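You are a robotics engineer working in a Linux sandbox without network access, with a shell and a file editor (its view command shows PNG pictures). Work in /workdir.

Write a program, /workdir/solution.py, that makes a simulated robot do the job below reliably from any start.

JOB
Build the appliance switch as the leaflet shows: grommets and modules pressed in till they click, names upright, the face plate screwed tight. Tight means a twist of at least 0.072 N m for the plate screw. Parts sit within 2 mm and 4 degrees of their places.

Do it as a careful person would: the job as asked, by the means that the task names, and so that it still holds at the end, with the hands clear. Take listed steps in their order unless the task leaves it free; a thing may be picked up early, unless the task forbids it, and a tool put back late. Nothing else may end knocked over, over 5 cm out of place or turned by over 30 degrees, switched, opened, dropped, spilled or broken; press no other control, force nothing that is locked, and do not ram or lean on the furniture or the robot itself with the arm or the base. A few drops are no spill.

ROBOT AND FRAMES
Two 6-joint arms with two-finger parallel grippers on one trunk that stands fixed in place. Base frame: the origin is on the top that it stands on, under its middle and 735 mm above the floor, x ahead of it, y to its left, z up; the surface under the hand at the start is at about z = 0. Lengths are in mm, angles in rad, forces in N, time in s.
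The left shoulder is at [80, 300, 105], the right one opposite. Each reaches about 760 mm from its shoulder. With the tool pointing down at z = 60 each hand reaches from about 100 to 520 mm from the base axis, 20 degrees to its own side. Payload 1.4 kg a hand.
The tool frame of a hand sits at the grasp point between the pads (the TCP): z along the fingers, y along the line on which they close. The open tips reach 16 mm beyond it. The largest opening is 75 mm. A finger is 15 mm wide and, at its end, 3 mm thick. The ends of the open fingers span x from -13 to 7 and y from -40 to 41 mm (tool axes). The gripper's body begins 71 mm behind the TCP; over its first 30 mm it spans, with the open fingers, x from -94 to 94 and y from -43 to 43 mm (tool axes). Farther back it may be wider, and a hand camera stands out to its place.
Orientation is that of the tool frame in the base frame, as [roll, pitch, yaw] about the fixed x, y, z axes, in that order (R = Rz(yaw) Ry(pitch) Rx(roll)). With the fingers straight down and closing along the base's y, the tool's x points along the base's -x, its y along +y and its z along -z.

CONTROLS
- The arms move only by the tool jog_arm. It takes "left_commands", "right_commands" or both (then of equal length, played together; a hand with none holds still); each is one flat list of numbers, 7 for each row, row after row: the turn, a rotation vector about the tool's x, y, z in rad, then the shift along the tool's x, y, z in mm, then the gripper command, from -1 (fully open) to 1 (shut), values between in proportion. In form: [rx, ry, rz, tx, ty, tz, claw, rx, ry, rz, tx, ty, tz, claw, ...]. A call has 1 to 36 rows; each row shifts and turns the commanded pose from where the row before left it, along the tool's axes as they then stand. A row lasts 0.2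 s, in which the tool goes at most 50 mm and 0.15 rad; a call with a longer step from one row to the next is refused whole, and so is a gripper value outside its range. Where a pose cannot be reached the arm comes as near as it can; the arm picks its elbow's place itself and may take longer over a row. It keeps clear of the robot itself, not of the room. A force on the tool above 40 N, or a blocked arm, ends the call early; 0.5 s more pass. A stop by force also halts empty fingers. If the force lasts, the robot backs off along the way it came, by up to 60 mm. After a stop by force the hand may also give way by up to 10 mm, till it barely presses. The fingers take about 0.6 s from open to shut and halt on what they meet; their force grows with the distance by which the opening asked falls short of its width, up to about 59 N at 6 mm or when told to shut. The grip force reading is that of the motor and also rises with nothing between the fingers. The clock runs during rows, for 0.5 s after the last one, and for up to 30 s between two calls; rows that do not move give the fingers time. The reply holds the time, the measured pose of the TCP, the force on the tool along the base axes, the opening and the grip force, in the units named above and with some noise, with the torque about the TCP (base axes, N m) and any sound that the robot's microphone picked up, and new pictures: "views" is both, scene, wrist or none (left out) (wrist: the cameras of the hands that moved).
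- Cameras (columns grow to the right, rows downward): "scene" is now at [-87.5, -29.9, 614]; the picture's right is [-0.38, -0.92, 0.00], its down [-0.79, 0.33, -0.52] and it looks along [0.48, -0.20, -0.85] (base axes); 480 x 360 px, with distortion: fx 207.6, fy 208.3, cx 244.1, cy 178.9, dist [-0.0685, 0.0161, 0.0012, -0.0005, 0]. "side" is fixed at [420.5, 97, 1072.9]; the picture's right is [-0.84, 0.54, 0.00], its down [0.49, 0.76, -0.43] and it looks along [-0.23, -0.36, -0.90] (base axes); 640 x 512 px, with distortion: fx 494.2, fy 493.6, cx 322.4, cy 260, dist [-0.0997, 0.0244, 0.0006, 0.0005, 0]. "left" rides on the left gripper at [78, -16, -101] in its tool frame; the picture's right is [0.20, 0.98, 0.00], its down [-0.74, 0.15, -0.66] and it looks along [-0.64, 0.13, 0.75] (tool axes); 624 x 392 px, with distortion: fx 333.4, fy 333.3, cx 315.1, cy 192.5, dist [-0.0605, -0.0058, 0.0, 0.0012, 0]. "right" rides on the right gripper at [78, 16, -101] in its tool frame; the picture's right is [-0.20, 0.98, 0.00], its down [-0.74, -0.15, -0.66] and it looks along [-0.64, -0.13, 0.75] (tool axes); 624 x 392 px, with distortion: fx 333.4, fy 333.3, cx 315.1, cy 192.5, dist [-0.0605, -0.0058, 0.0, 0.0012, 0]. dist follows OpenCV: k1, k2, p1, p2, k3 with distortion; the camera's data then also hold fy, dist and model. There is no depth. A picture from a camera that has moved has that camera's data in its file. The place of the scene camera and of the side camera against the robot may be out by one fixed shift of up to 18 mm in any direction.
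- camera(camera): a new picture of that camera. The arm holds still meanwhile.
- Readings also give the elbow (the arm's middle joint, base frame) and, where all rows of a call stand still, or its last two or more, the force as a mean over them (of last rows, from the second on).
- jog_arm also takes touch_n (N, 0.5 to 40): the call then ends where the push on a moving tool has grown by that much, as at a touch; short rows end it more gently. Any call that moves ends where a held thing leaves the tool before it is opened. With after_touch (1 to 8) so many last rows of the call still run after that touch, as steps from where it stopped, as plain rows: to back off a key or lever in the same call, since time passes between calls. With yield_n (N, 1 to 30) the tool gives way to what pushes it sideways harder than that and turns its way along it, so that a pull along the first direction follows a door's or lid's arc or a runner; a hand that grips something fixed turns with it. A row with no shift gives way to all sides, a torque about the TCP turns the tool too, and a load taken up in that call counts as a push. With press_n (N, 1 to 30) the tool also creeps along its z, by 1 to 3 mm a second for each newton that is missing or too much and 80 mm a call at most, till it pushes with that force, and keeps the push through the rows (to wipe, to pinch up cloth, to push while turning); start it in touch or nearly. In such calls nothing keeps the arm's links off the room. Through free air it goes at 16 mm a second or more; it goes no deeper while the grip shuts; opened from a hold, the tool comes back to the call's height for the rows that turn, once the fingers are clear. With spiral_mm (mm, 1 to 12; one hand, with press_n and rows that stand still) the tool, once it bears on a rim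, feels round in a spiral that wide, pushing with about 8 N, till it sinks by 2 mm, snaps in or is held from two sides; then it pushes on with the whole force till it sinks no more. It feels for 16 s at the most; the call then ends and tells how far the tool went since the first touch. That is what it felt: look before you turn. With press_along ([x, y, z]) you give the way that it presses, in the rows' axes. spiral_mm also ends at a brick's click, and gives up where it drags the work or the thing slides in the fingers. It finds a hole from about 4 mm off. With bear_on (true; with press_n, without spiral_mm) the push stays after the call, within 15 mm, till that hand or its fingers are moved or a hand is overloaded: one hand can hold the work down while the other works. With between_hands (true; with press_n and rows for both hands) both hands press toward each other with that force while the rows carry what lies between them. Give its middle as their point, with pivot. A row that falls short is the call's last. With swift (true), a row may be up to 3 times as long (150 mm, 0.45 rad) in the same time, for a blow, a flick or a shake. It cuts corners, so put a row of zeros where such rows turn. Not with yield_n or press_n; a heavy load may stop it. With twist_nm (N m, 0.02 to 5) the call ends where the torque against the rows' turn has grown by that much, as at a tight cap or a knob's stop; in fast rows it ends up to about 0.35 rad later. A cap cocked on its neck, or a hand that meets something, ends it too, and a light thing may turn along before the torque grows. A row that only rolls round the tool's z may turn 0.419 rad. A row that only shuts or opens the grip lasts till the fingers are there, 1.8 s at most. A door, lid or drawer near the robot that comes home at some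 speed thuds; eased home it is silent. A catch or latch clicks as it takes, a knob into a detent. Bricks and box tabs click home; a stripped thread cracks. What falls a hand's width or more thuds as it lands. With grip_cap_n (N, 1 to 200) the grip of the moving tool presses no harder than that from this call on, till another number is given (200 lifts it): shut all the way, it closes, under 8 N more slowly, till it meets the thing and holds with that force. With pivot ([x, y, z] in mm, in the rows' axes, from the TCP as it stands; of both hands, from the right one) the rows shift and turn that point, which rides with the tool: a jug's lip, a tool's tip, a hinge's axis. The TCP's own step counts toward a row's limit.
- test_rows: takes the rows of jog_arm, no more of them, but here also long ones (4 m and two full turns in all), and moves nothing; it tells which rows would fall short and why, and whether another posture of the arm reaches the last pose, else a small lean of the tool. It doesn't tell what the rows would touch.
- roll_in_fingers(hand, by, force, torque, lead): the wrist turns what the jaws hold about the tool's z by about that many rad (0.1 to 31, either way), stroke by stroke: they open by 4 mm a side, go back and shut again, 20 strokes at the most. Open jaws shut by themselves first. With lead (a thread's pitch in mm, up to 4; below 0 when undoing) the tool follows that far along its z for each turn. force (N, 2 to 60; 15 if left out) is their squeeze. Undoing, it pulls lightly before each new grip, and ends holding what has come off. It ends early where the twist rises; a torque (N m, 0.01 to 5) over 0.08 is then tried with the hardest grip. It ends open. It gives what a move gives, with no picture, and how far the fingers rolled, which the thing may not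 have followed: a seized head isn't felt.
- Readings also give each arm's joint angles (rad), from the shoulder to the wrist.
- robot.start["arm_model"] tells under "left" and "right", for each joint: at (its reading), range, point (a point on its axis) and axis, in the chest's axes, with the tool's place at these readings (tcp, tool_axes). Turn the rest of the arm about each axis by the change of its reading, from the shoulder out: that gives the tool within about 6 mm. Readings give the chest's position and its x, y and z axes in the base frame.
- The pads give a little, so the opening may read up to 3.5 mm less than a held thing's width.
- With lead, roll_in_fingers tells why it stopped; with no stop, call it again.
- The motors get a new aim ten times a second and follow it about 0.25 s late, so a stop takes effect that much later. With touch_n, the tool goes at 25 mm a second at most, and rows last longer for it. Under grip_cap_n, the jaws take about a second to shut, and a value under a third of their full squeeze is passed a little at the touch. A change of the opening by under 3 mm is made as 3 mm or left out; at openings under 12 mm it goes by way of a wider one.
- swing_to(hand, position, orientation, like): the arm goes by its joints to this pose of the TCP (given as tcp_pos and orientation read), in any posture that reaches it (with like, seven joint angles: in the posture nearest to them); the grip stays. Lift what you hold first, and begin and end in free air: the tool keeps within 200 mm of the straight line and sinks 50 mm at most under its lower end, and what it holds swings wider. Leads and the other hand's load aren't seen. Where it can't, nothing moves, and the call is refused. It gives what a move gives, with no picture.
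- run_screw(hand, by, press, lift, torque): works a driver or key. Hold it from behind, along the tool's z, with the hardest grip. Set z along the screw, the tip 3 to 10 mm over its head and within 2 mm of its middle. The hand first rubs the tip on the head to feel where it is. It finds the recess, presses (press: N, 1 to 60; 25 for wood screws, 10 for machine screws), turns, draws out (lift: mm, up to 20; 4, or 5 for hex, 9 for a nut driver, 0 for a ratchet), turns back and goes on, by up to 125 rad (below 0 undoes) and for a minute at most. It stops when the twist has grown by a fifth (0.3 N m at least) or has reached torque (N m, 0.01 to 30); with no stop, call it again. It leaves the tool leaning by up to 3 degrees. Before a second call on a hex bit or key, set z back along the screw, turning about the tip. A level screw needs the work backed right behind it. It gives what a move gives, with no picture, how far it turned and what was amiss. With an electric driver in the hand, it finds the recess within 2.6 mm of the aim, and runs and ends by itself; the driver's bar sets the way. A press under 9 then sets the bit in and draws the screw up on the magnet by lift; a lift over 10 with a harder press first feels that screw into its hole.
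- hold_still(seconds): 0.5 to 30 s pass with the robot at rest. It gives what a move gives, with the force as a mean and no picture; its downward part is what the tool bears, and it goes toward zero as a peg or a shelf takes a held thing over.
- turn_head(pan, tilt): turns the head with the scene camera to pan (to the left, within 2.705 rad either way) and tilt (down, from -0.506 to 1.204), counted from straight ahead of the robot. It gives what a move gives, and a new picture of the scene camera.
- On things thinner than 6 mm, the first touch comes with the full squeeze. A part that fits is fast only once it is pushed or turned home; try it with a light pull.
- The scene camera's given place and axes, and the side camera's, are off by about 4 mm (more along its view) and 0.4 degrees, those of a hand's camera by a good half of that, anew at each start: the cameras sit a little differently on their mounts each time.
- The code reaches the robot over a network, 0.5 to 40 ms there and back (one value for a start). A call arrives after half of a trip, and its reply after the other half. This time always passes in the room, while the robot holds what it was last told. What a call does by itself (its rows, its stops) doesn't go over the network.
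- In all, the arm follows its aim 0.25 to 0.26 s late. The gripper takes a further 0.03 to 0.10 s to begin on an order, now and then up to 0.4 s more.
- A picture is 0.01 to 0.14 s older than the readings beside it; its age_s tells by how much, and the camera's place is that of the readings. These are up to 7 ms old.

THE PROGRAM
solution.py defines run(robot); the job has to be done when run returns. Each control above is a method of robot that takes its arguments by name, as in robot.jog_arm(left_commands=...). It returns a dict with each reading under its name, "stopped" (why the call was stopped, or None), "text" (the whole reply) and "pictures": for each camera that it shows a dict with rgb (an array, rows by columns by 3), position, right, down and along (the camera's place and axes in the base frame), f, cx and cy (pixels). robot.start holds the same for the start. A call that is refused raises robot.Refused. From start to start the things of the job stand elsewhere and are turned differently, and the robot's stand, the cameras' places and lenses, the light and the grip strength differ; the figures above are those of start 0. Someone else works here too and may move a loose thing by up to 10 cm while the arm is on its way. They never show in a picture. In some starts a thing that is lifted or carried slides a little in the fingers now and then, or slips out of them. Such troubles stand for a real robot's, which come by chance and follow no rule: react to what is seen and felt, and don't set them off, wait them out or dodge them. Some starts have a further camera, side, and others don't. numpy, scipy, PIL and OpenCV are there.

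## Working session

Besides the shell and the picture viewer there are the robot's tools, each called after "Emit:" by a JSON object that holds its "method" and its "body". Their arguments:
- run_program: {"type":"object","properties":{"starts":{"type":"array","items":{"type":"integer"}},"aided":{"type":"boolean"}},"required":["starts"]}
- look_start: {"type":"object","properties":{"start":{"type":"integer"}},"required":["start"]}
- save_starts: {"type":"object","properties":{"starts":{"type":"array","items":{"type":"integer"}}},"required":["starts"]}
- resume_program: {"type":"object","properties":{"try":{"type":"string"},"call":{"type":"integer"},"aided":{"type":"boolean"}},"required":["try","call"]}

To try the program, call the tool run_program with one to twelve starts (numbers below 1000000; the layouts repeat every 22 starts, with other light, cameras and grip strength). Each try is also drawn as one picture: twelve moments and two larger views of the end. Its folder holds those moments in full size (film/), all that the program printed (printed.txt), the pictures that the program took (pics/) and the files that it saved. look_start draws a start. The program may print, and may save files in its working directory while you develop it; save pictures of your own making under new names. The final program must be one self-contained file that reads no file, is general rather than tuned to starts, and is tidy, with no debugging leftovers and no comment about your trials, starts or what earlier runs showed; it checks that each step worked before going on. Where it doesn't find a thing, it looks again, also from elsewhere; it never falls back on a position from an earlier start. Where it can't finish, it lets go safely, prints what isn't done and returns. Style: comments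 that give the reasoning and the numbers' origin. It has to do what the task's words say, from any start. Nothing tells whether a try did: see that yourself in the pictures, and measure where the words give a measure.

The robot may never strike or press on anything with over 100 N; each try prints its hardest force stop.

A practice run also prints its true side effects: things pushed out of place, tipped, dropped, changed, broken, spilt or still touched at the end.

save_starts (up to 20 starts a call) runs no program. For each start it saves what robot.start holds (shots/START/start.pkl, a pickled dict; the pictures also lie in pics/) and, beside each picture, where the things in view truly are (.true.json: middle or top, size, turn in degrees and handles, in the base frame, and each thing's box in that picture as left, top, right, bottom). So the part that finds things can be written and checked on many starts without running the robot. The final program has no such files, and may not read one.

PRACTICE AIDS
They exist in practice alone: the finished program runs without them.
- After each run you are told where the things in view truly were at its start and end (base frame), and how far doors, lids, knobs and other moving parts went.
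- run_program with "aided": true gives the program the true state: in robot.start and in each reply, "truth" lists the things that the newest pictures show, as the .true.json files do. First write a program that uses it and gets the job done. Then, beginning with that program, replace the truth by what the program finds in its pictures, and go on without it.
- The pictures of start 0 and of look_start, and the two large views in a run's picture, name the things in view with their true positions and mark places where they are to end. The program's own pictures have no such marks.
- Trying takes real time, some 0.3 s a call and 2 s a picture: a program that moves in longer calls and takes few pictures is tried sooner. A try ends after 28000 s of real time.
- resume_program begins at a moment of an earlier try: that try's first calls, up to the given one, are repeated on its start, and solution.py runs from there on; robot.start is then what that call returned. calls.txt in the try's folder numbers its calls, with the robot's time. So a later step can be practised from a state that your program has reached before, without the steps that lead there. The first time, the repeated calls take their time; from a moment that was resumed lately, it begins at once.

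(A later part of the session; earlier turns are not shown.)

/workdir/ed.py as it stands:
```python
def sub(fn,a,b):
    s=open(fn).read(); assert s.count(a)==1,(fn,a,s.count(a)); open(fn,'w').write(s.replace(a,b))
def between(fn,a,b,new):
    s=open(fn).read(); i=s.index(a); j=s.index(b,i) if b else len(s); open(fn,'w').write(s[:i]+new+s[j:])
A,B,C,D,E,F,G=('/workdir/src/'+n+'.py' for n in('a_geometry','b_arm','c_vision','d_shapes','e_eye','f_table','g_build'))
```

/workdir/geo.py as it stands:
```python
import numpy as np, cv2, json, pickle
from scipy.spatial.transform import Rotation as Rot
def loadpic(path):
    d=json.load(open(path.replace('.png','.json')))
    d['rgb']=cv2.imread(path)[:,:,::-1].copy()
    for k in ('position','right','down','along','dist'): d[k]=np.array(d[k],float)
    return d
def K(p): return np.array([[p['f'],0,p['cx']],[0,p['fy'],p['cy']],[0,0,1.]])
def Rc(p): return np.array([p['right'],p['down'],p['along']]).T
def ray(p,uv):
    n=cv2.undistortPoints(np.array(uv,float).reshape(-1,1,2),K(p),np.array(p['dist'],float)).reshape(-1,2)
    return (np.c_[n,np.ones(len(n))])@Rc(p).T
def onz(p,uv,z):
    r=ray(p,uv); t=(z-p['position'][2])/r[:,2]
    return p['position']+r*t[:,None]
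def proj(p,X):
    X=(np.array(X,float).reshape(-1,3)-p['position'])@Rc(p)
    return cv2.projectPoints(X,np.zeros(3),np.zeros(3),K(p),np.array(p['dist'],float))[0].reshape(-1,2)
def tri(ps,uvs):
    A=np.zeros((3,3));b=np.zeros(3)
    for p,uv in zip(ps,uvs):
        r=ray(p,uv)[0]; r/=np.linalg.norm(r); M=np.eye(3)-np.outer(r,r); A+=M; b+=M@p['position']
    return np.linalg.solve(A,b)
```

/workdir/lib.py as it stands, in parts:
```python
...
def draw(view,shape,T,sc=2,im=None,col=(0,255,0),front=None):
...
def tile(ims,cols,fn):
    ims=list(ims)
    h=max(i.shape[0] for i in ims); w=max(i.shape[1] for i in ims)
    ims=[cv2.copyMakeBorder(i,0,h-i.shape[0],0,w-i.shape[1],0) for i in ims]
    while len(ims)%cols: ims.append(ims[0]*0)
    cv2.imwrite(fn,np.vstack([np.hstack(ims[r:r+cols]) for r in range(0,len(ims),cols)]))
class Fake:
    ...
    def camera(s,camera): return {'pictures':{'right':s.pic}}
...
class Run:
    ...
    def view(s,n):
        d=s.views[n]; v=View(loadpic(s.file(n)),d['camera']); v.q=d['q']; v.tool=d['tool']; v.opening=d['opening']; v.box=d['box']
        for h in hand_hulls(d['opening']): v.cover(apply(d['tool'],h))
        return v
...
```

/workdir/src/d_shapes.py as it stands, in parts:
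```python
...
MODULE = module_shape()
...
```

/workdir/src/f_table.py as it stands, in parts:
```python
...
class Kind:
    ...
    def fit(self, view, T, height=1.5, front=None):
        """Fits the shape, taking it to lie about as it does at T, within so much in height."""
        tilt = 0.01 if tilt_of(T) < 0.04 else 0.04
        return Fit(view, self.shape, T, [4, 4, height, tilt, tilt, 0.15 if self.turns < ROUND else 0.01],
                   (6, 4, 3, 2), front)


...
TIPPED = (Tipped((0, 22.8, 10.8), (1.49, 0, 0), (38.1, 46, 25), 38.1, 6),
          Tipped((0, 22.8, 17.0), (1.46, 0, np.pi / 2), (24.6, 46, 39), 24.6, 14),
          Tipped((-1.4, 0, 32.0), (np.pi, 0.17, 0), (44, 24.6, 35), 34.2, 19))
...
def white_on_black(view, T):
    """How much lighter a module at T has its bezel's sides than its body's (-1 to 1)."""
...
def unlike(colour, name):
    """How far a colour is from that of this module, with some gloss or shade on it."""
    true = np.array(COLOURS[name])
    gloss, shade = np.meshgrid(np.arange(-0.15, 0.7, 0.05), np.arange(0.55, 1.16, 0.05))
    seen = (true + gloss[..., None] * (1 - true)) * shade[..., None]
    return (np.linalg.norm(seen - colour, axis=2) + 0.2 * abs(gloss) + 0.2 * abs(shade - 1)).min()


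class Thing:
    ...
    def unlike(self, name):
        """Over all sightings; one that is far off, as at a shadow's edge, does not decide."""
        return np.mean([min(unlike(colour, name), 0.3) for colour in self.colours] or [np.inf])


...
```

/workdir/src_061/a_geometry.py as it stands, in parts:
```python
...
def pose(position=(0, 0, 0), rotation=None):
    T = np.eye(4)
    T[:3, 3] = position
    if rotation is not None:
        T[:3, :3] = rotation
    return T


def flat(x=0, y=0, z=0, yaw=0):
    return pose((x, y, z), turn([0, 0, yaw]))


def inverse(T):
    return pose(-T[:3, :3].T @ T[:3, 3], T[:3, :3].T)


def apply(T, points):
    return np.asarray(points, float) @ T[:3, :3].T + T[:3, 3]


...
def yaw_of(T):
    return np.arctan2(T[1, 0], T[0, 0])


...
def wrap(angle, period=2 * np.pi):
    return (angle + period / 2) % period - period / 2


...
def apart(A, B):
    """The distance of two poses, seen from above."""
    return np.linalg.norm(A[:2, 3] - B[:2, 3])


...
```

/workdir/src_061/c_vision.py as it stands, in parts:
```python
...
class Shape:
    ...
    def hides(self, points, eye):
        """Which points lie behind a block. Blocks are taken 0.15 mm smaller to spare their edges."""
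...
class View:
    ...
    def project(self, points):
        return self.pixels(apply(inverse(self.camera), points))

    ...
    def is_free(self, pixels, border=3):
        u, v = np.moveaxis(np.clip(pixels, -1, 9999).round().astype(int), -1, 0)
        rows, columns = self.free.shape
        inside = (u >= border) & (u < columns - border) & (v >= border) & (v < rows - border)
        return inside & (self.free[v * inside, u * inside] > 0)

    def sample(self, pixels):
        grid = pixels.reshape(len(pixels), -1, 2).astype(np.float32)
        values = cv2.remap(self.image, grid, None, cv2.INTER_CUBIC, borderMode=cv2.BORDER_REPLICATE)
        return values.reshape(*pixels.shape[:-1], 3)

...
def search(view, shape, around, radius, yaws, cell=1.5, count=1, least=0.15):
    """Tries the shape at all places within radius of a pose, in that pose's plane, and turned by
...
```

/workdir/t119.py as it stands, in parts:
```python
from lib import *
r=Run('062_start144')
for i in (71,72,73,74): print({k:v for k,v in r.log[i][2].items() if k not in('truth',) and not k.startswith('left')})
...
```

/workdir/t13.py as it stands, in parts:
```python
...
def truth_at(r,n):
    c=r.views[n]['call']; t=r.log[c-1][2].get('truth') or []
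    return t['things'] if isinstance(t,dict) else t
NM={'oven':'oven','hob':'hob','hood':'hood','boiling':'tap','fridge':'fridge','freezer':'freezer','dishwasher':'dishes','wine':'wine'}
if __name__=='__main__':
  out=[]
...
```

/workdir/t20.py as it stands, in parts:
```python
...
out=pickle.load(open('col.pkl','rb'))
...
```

View /workdir/v/a.png

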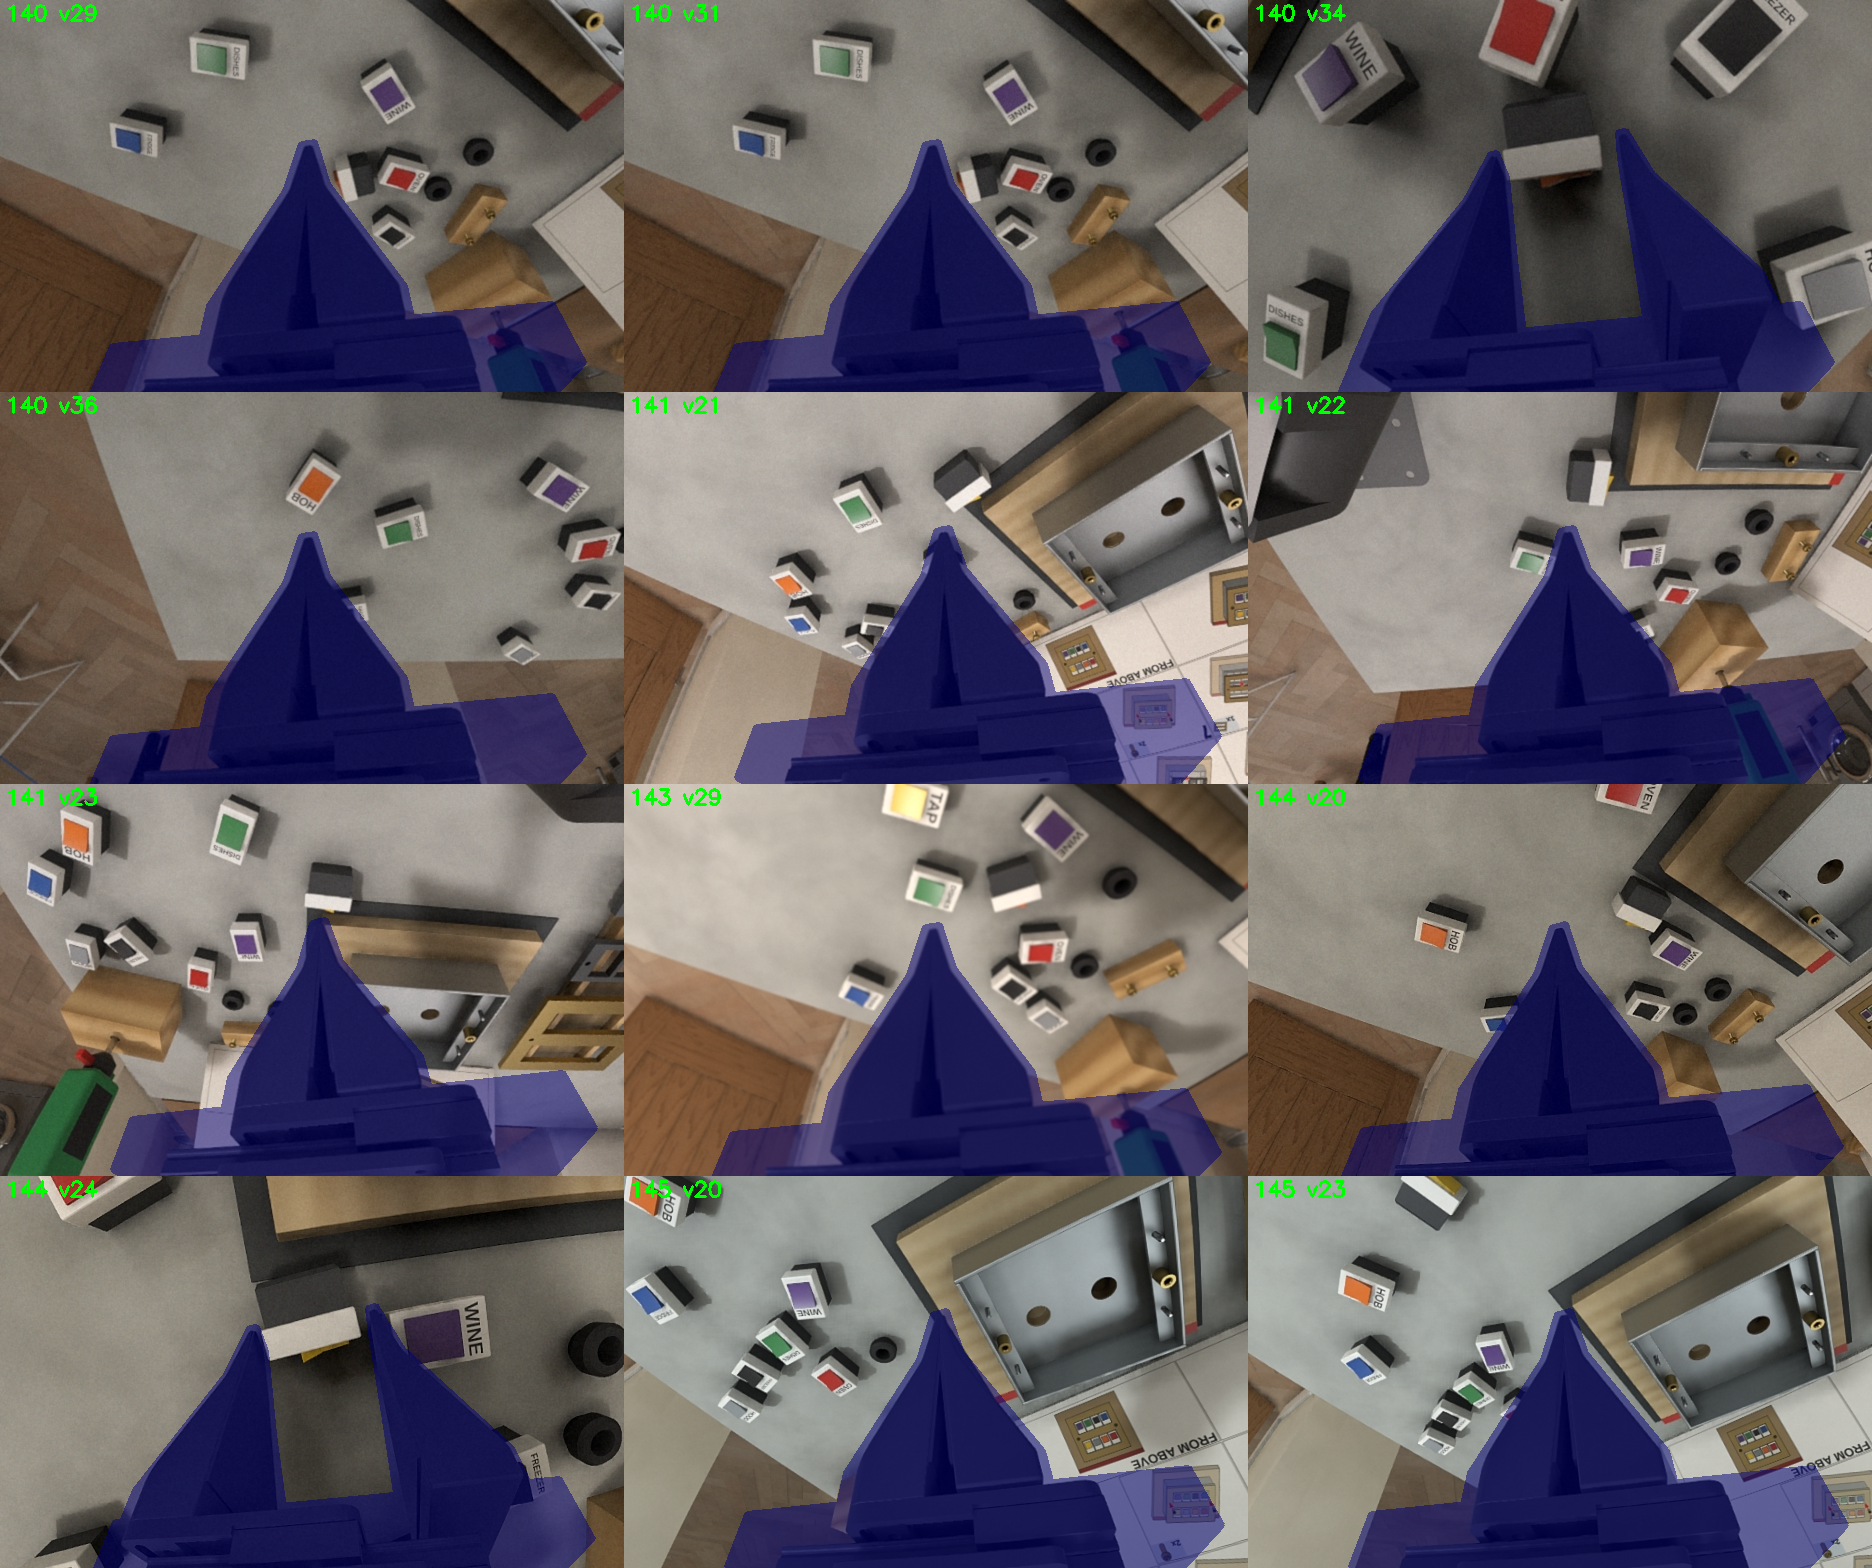

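```bash
cd /workdir && cat > t120.py <<'E'
from lib import *
from t13 import truth_at
from multiprocessing import Pool
def job(a):
    d,n=a; r=Run('062_start'+d); v=r.view(n); out=[]
    for x in truth_at(r,n):
        if 'module' in x['name'] and x['tilt']>30 and x['centre'][2]<40:
            c=apply(v.box@inverse(flat(355,-295)),x['centre']); px=v.project(c)
            if not v.is_free(px[None],15)[0]: continue
            k=TIPPED[0] if x['centre'][2]<15 else TIPPED[1]
            fits=[k.fit(v,flat(c[0]+dx,c[1]+dy,0,np.radians(x['yaw'])+j*np.pi/2)@pose((0,-6,0)),2) for j in range(4) for dx in(-3,0,3) for dy in(-3,0,3)]
            f=max(fits,key=lambda f:f.match+white_on_black(v,f.pose@k.module))
            ahead=apply(v.camera,(0,-30,250)); t0=time.time(); S=search(v,k.shape,flat(*ahead[:2]),190,k.yaws,k.cell,20); dt=time.time()-t0
            near=[(i,round(float(s),2),round(apart(T,f.pose)),round(np.degrees(wrap(yaw_of(T)-yaw_of(f.pose))))) for i,(s,T) in enumerate(S) if apart(T,f.pose)<25]
            out.append(f'{d} v{n} k{TIPPED.index(k)} dist {np.linalg.norm(c-v.camera[:3,3]):.0f} m{f.match:.2f}/{f.shown:.1f} wob {white_on_black(v,f.pose@k.module):.2f} z{f.pose[2,3]:.1f} {near} {dt:.1f}s')
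    return out
if __name__=='__main__':
    J=[('140',n) for n in [29,32,*range(45,51)]]+[('141',n) for n in range(21,27)]+[('143',n) for n in range(29,47)]+[('144',20)]+[('145',n) for n in range(20,26)]
    with Pool(6) as p:
        for o in p.map(job,J):
            for l in o: print(l)
E
nproc; python3 t120.py
```

```text
2
140 v29 k0 dist 318 m0.76/1.0 wob 0.57 z1.8 [(0, 0.8, 1, -4)] 0.2s
140 v32 k0 dist 203 m0.82/0.9 wob 0.67 z-0.2 [(0, 0.65, 1, -4)] 0.3s
140 v46 k1 dist 292 m0.90/1.0 wob 0.43 z0.4 [(16, 0.51, 5, 165)] 0.3s
140 v49 k1 dist 293 m0.94/1.0 wob 0.43 z0.4 [] 0.3s
141 v21 k0 dist 286 m0.72/1.0 wob 0.36 z0.9 [(0, 0.8, 1, 6), (15, 0.49, 15, -177)] 0.4s
141 v22 k0 dist 282 m0.76/1.0 wob 0.20 z3.1 [(0, 0.75, 2, -3), (12, 0.49, 23, 13), (17, 0.47, 17, -178)] 0.3s
141 v23 k0 dist 288 m0.67/1.0 wob 0.68 z3.9 [(0, 0.79, 2, 4), (6, 0.56, 14, -179)] 0.4s
141 v24 k0 dist 303 m0.80/1.0 wob 0.39 z-1.4 [(0, 0.81, 3, 6), (6, 0.51, 17, -177), (13, 0.45, 13, -2)] 0.3s
141 v25 k0 dist 286 m0.79/0.8 wob 0.32 z1.4 [(0, 0.68, 2, -4), (16, 0.44, 16, -178)] 0.3s
141 v26 k0 dist 316 m0.67/1.0 wob 0.53 z-0.4 [(0, 0.78, 1, 175), (1, 0.57, 15, 1), (3, 0.51, 15, 175)] 0.3s
143 v29 k0 dist 283 m0.63/1.0 wob 0.61 z0.6 [(0, 0.71, 1, 3), (12, 0.52, 20, 172), (17, 0.49, 16, 172)] 0.2s
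143 v30 k0 dist 180 m0.81/0.8 wob 0.05 z7.6 [(0, 0.63, 4, 3), (6, 0.49, 19, -172), (8, 0.49, 20, -6)] 0.3s
143 v31 k0 dist 282 m0.61/1.0 wob 0.67 z-0.8 [(0, 0.73, 1, 2), (13, 0.52, 18, 171)] 0.3s
143 v32 k0 dist 248 m0.90/1.0 wob 0.03 z4.5 [(0, 0.66, 2, 3), (16, 0.45, 17, -5), (17, 0.44, 18, -171)] 0.3s
143 v33 k0 dist 251 m0.80/1.0 wob 0.10 z3.9 [(0, 0.6, 0, 4), (6, 0.49, 19, -179), (11, 0.47, 14, 4)] 0.3s
143 v38 k0 dist 262 m0.80/0.8 wob 0.08 z5.0 [(0, 0.66, 5, 2), (12, 0.48, 15, 179)] 0.3s
143 v39 k0 dist 287 m0.71/1.0 wob 0.10 z3.0 [(0, 0.76, 4, 1), (2, 0.59, 15, 178)] 0.3s
143 v40 k0 dist 272 m0.74/0.6 wob 0.34 z0.9 [] 0.2s
143 v42 k0 dist 334 m0.58/1.0 wob 0.24 z-0.5 [(0, 0.6, 2, 1)] 0.3s
144 v20 k0 dist 293 m0.82/1.0 wob 0.61 z3.8 [(0, 0.67, 3, 3)] 0.2s
145 v21 k0 dist 324 m0.90/1.0 wob 0.25 z1.7 [(0, 0.75, 1, -1), (11, 0.52, 18, -178)] 0.2s
145 v23 k0 dist 274 m0.89/0.8 wob 0.12 z0.6 [(17, 0.53, 2, 0)] 0.3s
145 v24 k0 dist 305 m0.96/1.0 wob 0.30 z0.1 [(0, 0.73, 1, 0), (5, 0.53, 17, -178), (17, 0.47, 13, 0)] 0.2s
```

```bash
cd /workdir && python3 - <<'E'
from ed import *
between(F,'def white_on_black(','def unlike(colour','''def white_on_black(view, T):
    """How much lighter a module at T is on its bezel than on its body, side for side (-1 to 1)."""
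    around = np.array([point for side, share in itertools.product((-1, 1), (-0.6, -0.2, 0.2, 0.6))
                       for point in ((side, share, 1), (share, side, 1))])
    eye, rings = apply(inverse(T), view.camera[:3, 3]), (around * [19.2, 12.4, 23], around * [17.2, 11, 7])
    shown = ~MODULE.hides(rings[0], eye) & ~MODULE.hides(rings[1], eye)
    white, black = (view.sample(view.project(apply(T, ring))).min(1) for ring in rings)
    return np.median(((white - black) / (np.maximum(white, black) + 0.02))[shown]) if shown.any() else 0.0


''')
E
cat > t121.py <<'E'
from lib import *
from t13 import truth_at
ims=[]
for d,n in [('140',29),('140',32),('140',33),('140',34),('140',46),('141',21),('141',22),('141',23),('143',29),('143',30),('144',21),('144',24)]:
    r=Run('062_start'+d); v=r.view(n)
    for x in truth_at(r,n):
        if 'module' in x['name'] and x['tilt']>30 and x['centre'][2]<40:
            c=apply(v.box@inverse(flat(355,-295)),x['centre']); k=TIPPED[0] if x['centre'][2]<15 else TIPPED[1]
            fits=[k.fit(v,flat(c[0]+dx,c[1]+dy,0,np.radians(x['yaw'])+j*np.pi/2)@pose((0,-6,0)),2) for j in range(4) for dx in(-3,0,3) for dy in(-3,0,3)]
            f=max(fits,key=lambda f:f.match+white_on_black(v,f.pose@k.module)); dist=np.linalg.norm(c-v.camera[:3,3]); sc=round(dist/55)
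            im=draw(v,k.shape,f.pose,sc); p=v.project(c)*sc; im=cv2.getRectSubPix(im,(440,400),(round(p[0]),round(p[1])))
            cv2.putText(im,f'{d} v{n} m{f.match:.2f} w{white_on_black(v,f.pose@k.module):.2f} z{f.pose[2,3]:.1f}',(5,20),0,.6,(0,0,255),2); ims.append(im)
tile(ims,4,'v/a.png')
E
python3 t121.py
```

```text
(no output)
```

View /workdir/v/a.png

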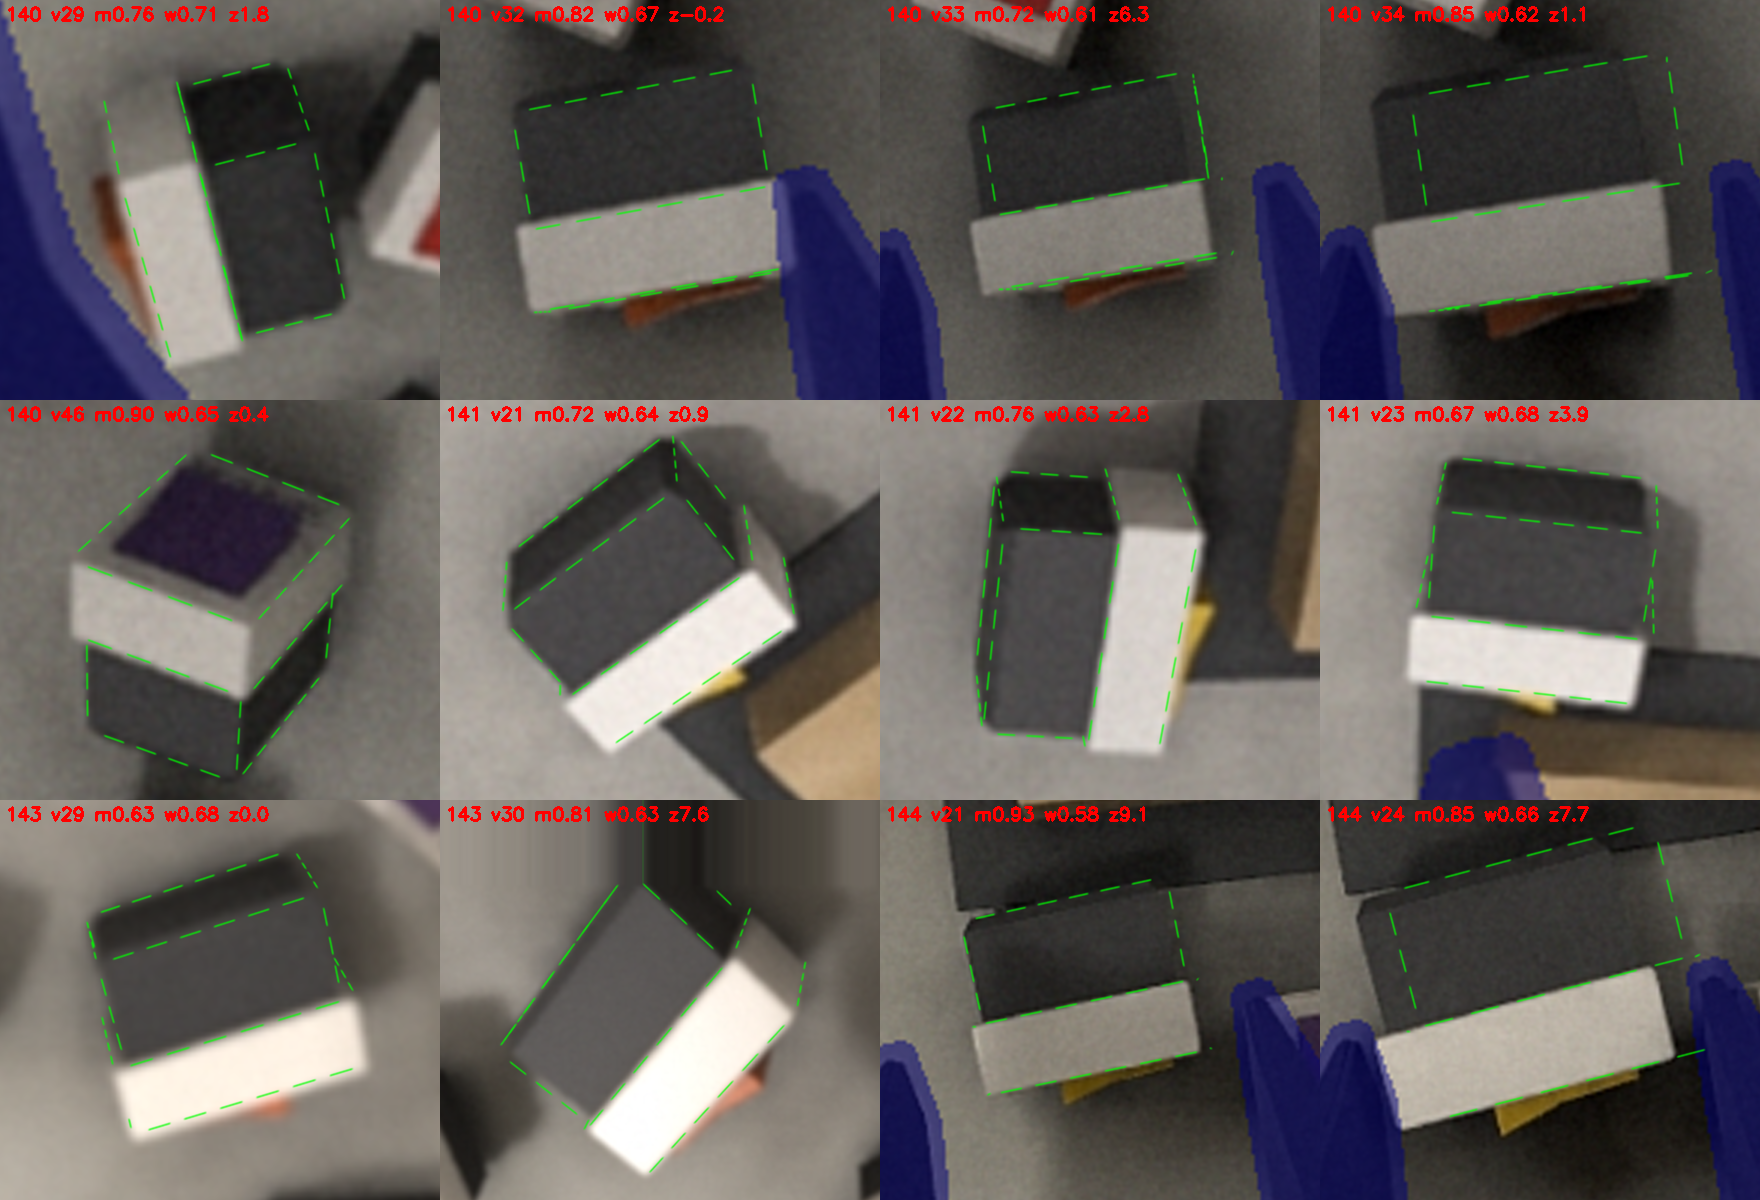

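```bash
cd /workdir && ls && wc -l src/*.py src_061/*.py && diff -u <(cat src_061/*.py) <(cat src/*.py)
```

```text
D1.pkl
an1.py
an2.py
an3.py
an4.py
an5.py
an6.py
an7.py
an8.py
ba0.py
boxfit.py
cal0.pkl
col.pkl
crop.py
dev.py
dev10.py
dev2.py
dev3.py
dev4.py
dev5.py
dev6.py
dev7.py
dev8.py
dev9.py
e1.py
ed.py
ex1.py
ex10.py
ex11.py
ex12.py
ex2.py
ex3.py
ex4.py
ex5.py
ex6.py
ex7.py
ex8.py
ex9.py
ex_lib.py
excal.py
exp.txt
expR.pkl
final_061.py
flex.pkl
geo.py
held.pkl
hole.pkl
kin.py
lib.py
mk.sh
mont.py
o1.txt
o2.txt
pics
runs
sh.py
shots
sinks.pkl
solution.py
src
src_024
src_028
src_031
src_036
src_039
src_044
src_046
src_052
src_053
src_058
src_059
src_061
start0
summ.py
t1.py
t10.py
t100.py
t101.py
t102.py
t103.py
t104.py
t105.py
t106.py
t107.py
t108.py
t109.py
t11.py
t110.py
t111.py
t112.py
t113.py
t114.py
t115.py
t116.py
t117.py
t118.py
t119.py
t12.py
t120.py
t121.py
t13.py
t14.py
t15.py
t16.py
t17.py
t18.py
t19.py
t2.py
t20.py
t21.py
t22.py
t23.py
t3.py
t30.py
t31.py
t32.py
t33.py
t34.py
t35.py
t36.py
t37.py
t38.py
t39.py
t4.py
t40.py
t41.py
t42.py
t43.py
t44.py
t45.py
t46.py
t47.py
t48.py
t49.py
t5.py
t50.py
t51.py
t52.py
t6.py
t60.py
t61.py
t62.py
t63.py
t64.py
t65.py
t66.py
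t67.py
t68.py
t69.py
t7.py
t70.py
t71.py
t72.py
t8.py
t80.py
t81.py
t82.py
t83.py
t84.py
t85.py
t86.py
t87.py
t9.py
t90.py
t91.py
t92.py
t93.py
t94.py
t95.py
t96.py
t97.py
t98.py
t99.py
v
vis0.py
    88 src/a_geometry.py
   333 src/b_arm.py
   209 src/c_vision.py
   166 src/d_shapes.py
   168 src/e_eye.py
   342 src/f_table.py
   670 src/g_build.py
    88 src_061/a_geometry.py
   333 src_061/b_arm.py
   209 src_061/c_vision.py
   160 src_061/d_shapes.py
   168 src_061/e_eye.py
   295 src_061/f_table.py
   641 src_061/g_build.py
  3870 total
--- /dev/fd/63	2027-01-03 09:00:00.205121919 +0000
+++ /dev/fd/62	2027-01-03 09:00:00.205121919 +0000
@@ -686,13 +686,21 @@
     return frame
 
 
-def module_shape():
-    module, (low, high) = Shape(), BEZEL
+def case_shape():
+    """A module without its rocker: the white bezel on the black body."""
+    case = Shape()
     for height in BEZEL:
-        module.rectangle(0, 0, height, 19.05, 12.3, 6)
-    module.rectangle(0, 0, 0, 17.1, 10.85, 6)
+        case.rectangle(0, 0, height, 19.05, 12.3, 6)
+    case.rectangle(0, 0, 0, 17.1, 10.85, 6)
     for a, b in itertools.product((-1, 1), repeat=2):
-        module.line((17.1 * a, 10.85 * b, 0), (17.1 * a, 10.85 * b, low), 3)
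+        case.line((17.1 * a, 10.85 * b, 0), (17.1 * a, 10.85 * b, BEZEL[0]), 3)
+    case.block((-19.05, 19.05), (-12.3, 12.3), BEZEL)
+    case.block((-17.1, 17.1), (-10.85, 10.85), (0, BEZEL[0]))
+    return case
+
+
+def module_shape():
+    module, high = case_shape(), BEZEL[1]
     # The rocker lies flat at first and then rises toward the name. On the side that faces the
     # camera its outline is where it meets the bezel, on the other side it is its upper edge.
     crest = [(-14, high + 1.5), (-3.5, high + 1.5), (6.2, high + 4.9)]
@@ -703,8 +711,6 @@
     for (x, z), side in ((crest[0], -1), (crest[2], 1)):
         module.line((x, -9.1, high), (x, 9.1, high), 3, facing=(side, 0, 0))
         module.line((x, -9.1, z), (x, 9.1, z), 3, facing=(-side, 0, 0))
-    module.block((-19.05, 19.05), (-12.3, 12.3), BEZEL)
-    module.block((-17.1, 17.1), (-10.85, 10.85), (0, low))
     module.block((0, 6.2), (-9.1, 9.1), (high, high + 3.5))
     return module
 
@@ -976,6 +982,8 @@
     It counts as in its hole once it shows inside below the rim: about half as deep as it goes freely.
     """
 
+    module = np.eye(4)
+
     def __init__(self, name, shape, size, turns, lies=(0.0,), width=None, tips=None, inside=2.2, clicks=False):
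         self.name, self.shape, self.size, self.turns, self.lies = name, shape, np.array(size), turns, lies
         self.width, self.tips, self.inside, self.clicks = width, tips, inside, clicks
@@ -991,6 +999,15 @@
                    (6, 4, 3, 2), front)
 
 
+class Tipped(Kind):
+    """A module that has fallen over; a quarter turn back about x brings it nearer to standing.
+    foot and angles (about x, y and z, one on top of the other) give the module's own frame."""
+
+    def __init__(self, foot, angles, size, width, tips):
+        self.module = pose(foot, Rotation.from_euler("XYZ", angles).as_matrix())
+        super().__init__("fallen module", Shape((case_shape(), self.module)), size, 1, (), width, tips)
+
+
 GROMMETS = Kind("grommet", GROMMET, (26, 26, 16), ROUND, width=26, tips=9.0, clicks=True)
 YOKES = Kind("yoke", YOKE, (48, 131, THICK), 2, (RAILS, 0.0), width=48, tips=-3.5)
 MODULES = Kind("module", MODULE, (38.1, 24.6, 33.5), 1, width=38.1, tips=22.0, clicks=True)
@@ -999,6 +1016,11 @@
 BLOCKS = Kind("screw block", BLOCK, (30, 70, 20), 2)
 STANDS = Kind("driver's stand", STAND, (70, 105, 70), 2)
 SMALL, FLAT, WOODEN = (GROMMETS, MODULES), (YOKES, PLATES), (BLOCKS, STANDS)
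+# On its side, on its end and on its face. It lies askew, as the body is slimmer than the bezel and
+# the rocker slopes.
+TIPPED = (Tipped((0, 22.8, 10.8), (1.49, 0, 0), (38.1, 46, 25), 38.1, 6),
+          Tipped((0, 22.8, 17.0), (1.46, 0, np.pi / 2), (24.6, 46, 39), 24.6, 14),
+          Tipped((-1.4, 0, 32.0), (np.pi, 0.17, 0), (44, 24.6, 35), 34.2, 19))
 
 # The rockers' colours as shares of the bezel's white, in the leaflet's order.
 COLOURS = {"oven": (0.74, 0.24, 0.22), "hob": (0.91, 0.5, 0.23), "hood": (0.58, 0.58, 0.59),
@@ -1043,6 +1065,16 @@
     return (name - rocker) / max(name, rocker, 0.05)
 
 
+def white_on_black(view, T):
+    """How much lighter a module at T is on its bezel than on its body, side for side (-1 to 1)."""
+    around = np.array([point for side, share in itertools.product((-1, 1), (-0.6, -0.2, 0.2, 0.6))
+                       for point in ((side, share, 1), (share, side, 1))])
+    eye, rings = apply(inverse(T), view.camera[:3, 3]), (around * [19.2, 12.4, 23], around * [17.2, 11, 7])
+    shown = ~MODULE.hides(rings[0], eye) & ~MODULE.hides(rings[1], eye)
+    white, black = (view.sample(view.project(apply(T, ring))).min(1) for ring in rings)
+    return np.median(((white - black) / (np.maximum(white, black) + 0.02))[shown]) if shown.any() else 0.0
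+
+
 def unlike(colour, name):
     """How far a colour is from that of this module, with some gloss or shade on it."""
     true = np.array(COLOURS[name])
@@ -1208,17 +1240,38 @@
             raise Failed(f"no {kind.name} is to be found")
         return thing
 
-    def find_fallen(self, kind, last, home):
-        """Gives a flat part that has left the fingers on its way from home to last, or None.
-        The hand stops late and the part slides off the box, so it may lie some way back."""
+    def views_along(self, last, home):
+        """Looks where a part has left the fingers on its way from home, from three sides. The hand
+        stops late and a part slides off the box, so it then does the same some way back."""
         back = moved(last, *gap(home, last)[:2] * 70 / max(apart(home, last), 70))
         for T, aside in itertools.product((last, back), (0, -0.8, 0.8)):
             yaw = np.arctan2(*(T[:2, 3] - self.arm.axis)[::-1]) + aside
-            view = self.look_from(hand_at(*(T[:2, 3] - 30 * heading(yaw)), 160, yaw))
+            yield self.look_from(hand_at(*(T[:2, 3] - 30 * heading(yaw)), 160, yaw)), T
+
+    def find_fallen(self, kind, last, home):
+        """Gives a flat part that has left the fingers, or None."""
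+        for view, T in self.views_along(last, home):
             fit = fit_leaning(view, kind.shape, T, self.work())
             if fit and fit.match > 0.8:
                 return Thing(kind, fit.pose)
 
+    def find_tipped(self, last, home):
+        """Gives a module that has left the fingers, unless it stands on the table like the others."""
+        work = self.work()
+        for view, T in self.views_along(last, home):
+            self.scan(view, [MODULES])
+            if len(self.all(MODULES)) >= len(self.names):
+                return None
+            taken, found = work.blocks + self.obstacles(), []
+            for kind, height in itertools.product((MODULES, *TIPPED), (0, FLOOR - 1, LEDGE + THICK)):
+                for _, guess in search(view, kind.shape, flat(*T[:2, 3], height), 110, kind.yaws, kind.cell, 6):
+                    fit = kind.fit(view, guess, 2, work)
+                    if (fit.match > SURE and fit.shown > 0.6 and white_on_black(view, fit.pose @ kind.module) > 0.4
+                            and clearance(apply(fit.pose, [(0, 0, kind.size[2] / 2)]), taken) > 7):
+                        found.append((fit.match, Thing(kind, fit.pose)))
+            if found:
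+                return max(found, key=lambda pair: pair[0])[1]
+
     def obstacles(self, but=None):
         """Blocks that the hand has to keep off, besides the box."""
         blocks = [thing.block() for thing in self.things if thing is not but]
@@ -1357,7 +1410,9 @@
     def fit_part(self, step):
         def advance():
             """Does what is next, going by what the fingers hold and the camera sees."""
-            if self.holds() and self.doubts >= 5 and step.kind is not SCREWS:
+            if self.holds() and step.kind in TIPPED:
+                self.turn_over()
+            elif self.holds() and self.doubts >= 5 and step.kind is not SCREWS:
                 self.put_back()                     # the next grip may be a better one
             elif self.holds():
                 if self.doubts % 2:                 # after a failure, unless that was of an inspection
@@ -1423,6 +1478,27 @@
         self.let_go(5)
         step.last = None
 
+    def turn_over(self):
+        """Sets a fallen module down on a free spot, turned so far that it drops onto its next side,
+        which takes 1 rad. If this grip does not allow that, the spot has room for one that does."""
+        arm, step, options = self.arm, self.step, []
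+        *things, top = self.table.work().blocks + self.table.obstacles()
+        for bearing, reach, yaw, angle in itertools.product(
+                np.arange(-1.35, -0.4, 0.15), (180, 220, 260), np.arange(8) * np.pi / 4, (1.35, 1.15, 0)):
+            T = flat(*(arm.axis + reach * heading(bearing)), 0, bearing + yaw) @ pose(rotation=turn([-angle, 0, 0]))
+            T = moved(T, z=-apply(T @ step.kind.module, MODULE.points)[:, 2].min())
+            tool = T @ inverse(self.held)
+            if arm.joints_for(tool, margin=0.06) is not None:
+                room = clearance(apply(T, step.kind.shape.points), things)
+                least = min(clearance(arm.outline(tool, 48), things + [top]), room - 10, 7)
+                # Tips swing farther outward than inward, so the next grip does best with y outward.
+                options.append((least + 2 * angle + 0.01 * room - 0.1 * np.sin(yaw), T))
+        if not options:
+            raise Failed("there is no spot to set the module down on")
+        spot = step.home = max(options, key=lambda option: option[0])[1]
+        self.put_back()
+        step.last = step.home = flat(*spot[:2, 3], 0, yaw_of(spot))
+
     # ----- taking parts -----
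 
     def grasps(self, thing):
@@ -1434,8 +1510,8 @@
         bearing = np.arctan2(*(thing.pose[:2, 3] - arm.axis)[::-1])
         # Only on the rack can the fingertips reach below a part.
         tips = kind.tips if abs(thing.pose[2, 3] - RAILS) < 9 else max(kind.tips, 2.5)
-        sides = (-1, 1) if kind is MODULES else (-1,)
-        leans = (-0.4, -0.25, -0.1, 0, 0.1, 0.2, 0.3, 0.4, 0.5, 0.6)
+        sides = (-1, 1) if kind in (MODULES, *TIPPED) else (-1,)
+        leans = (-0.6, -0.5) * (kind in TIPPED) + (-0.4, -0.25, -0.1, 0, 0.1, 0.2, 0.3, 0.4, 0.5, 0.6)
         # A lean across the pads tips the part as they shut, which a screw in its hole won't do.
         cants = (0,) if kind is SCREWS else (0, -0.08, 0.08, -0.16, 0.16)
         # Close to the arm's foot the hand stays to one side, and one finger draws the part over.
@@ -1448,8 +1524,10 @@
             # goes in. But the pads must cover the head, which begins 2.5 mm higher.
             higher = min(0.3 + 6.5 * np.sin(abs(lean)), 2.5) if kind is SCREWS else 0
             hold = hand_at(aside, 0, tips + higher, side * np.pi / 2, lean) @ pose(rotation=turn([cant, 0, 0]))
-            cost = (abs(wrap(yaw_of(T) + side * np.pi / 2 - bearing)) + 3 * (side > 0) + 0.4 * (7 - room)
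-                    + 4 * abs(lean - 0.2 * (kind is SCREWS)) + 15 * abs(cant) + 0.2 * abs(aside))
+            # What is to be turned over is best taken leaning the other way.
+            cost = 4 * (0.6 - side * lean) if kind in TIPPED else 4 * abs(lean - 0.2 * (kind is SCREWS)) + 3 * (side > 0)
+            cost += (abs(wrap(yaw_of(T) + side * np.pi / 2 - bearing)) + 0.4 * (7 - room)
+                     + 15 * abs(cant) + 0.2 * abs(aside))
             options.append((cost, T, hold @ pose((0, 0, -TIPS)), min(75, kind.width + 2 * (room + abs(aside)))))
         return sorted(options, key=lambda option: option[0])
 
@@ -1495,10 +1573,14 @@
 
     def pick(self):
         """Comes down in stages and looks again at each, since the part may be moved meanwhile."""
-        arm, table, step, kind = self.arm, self.table, self.step, self.step.kind
-        if step.last is not None and not step.astray and kind in FLAT:
-            step.astray = table.find_fallen(kind, step.last, step.home)
-        thing = step.astray or table.find(kind, step.name)
+        arm, table, step = self.arm, self.table, self.step
+        if step.last is not None and not step.astray:
+            if step.kind in FLAT:
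+                step.astray = table.find_fallen(step.kind, step.last, step.home)
+            elif step.name:
+                step.astray = table.find_tipped(step.last, step.home)
+        thing = step.astray or table.find(MODULES if step.name else step.kind, step.name)
+        kind = step.kind = thing.kind
         hold = self.plan_grasp(thing)
         arm.travel(moved(thing.pose @ hold, z=45))
         view = self.eye.look()
@@ -1765,7 +1847,7 @@
         seat = self.eye.box @ step.seat
         step.astray = None
         # A frame that lies off along its bars still fits most edges, so it must have been let go here.
-        if apart(step.last, seat) > (6 if kind in FLAT else 25):
+        if kind in TIPPED or apart(step.last, seat) > (6 if kind in FLAT else 25):
             return False
         if kind is SCREWS:
             return step.presses > 0                 # it was seen to go in, and is felt when turned
```

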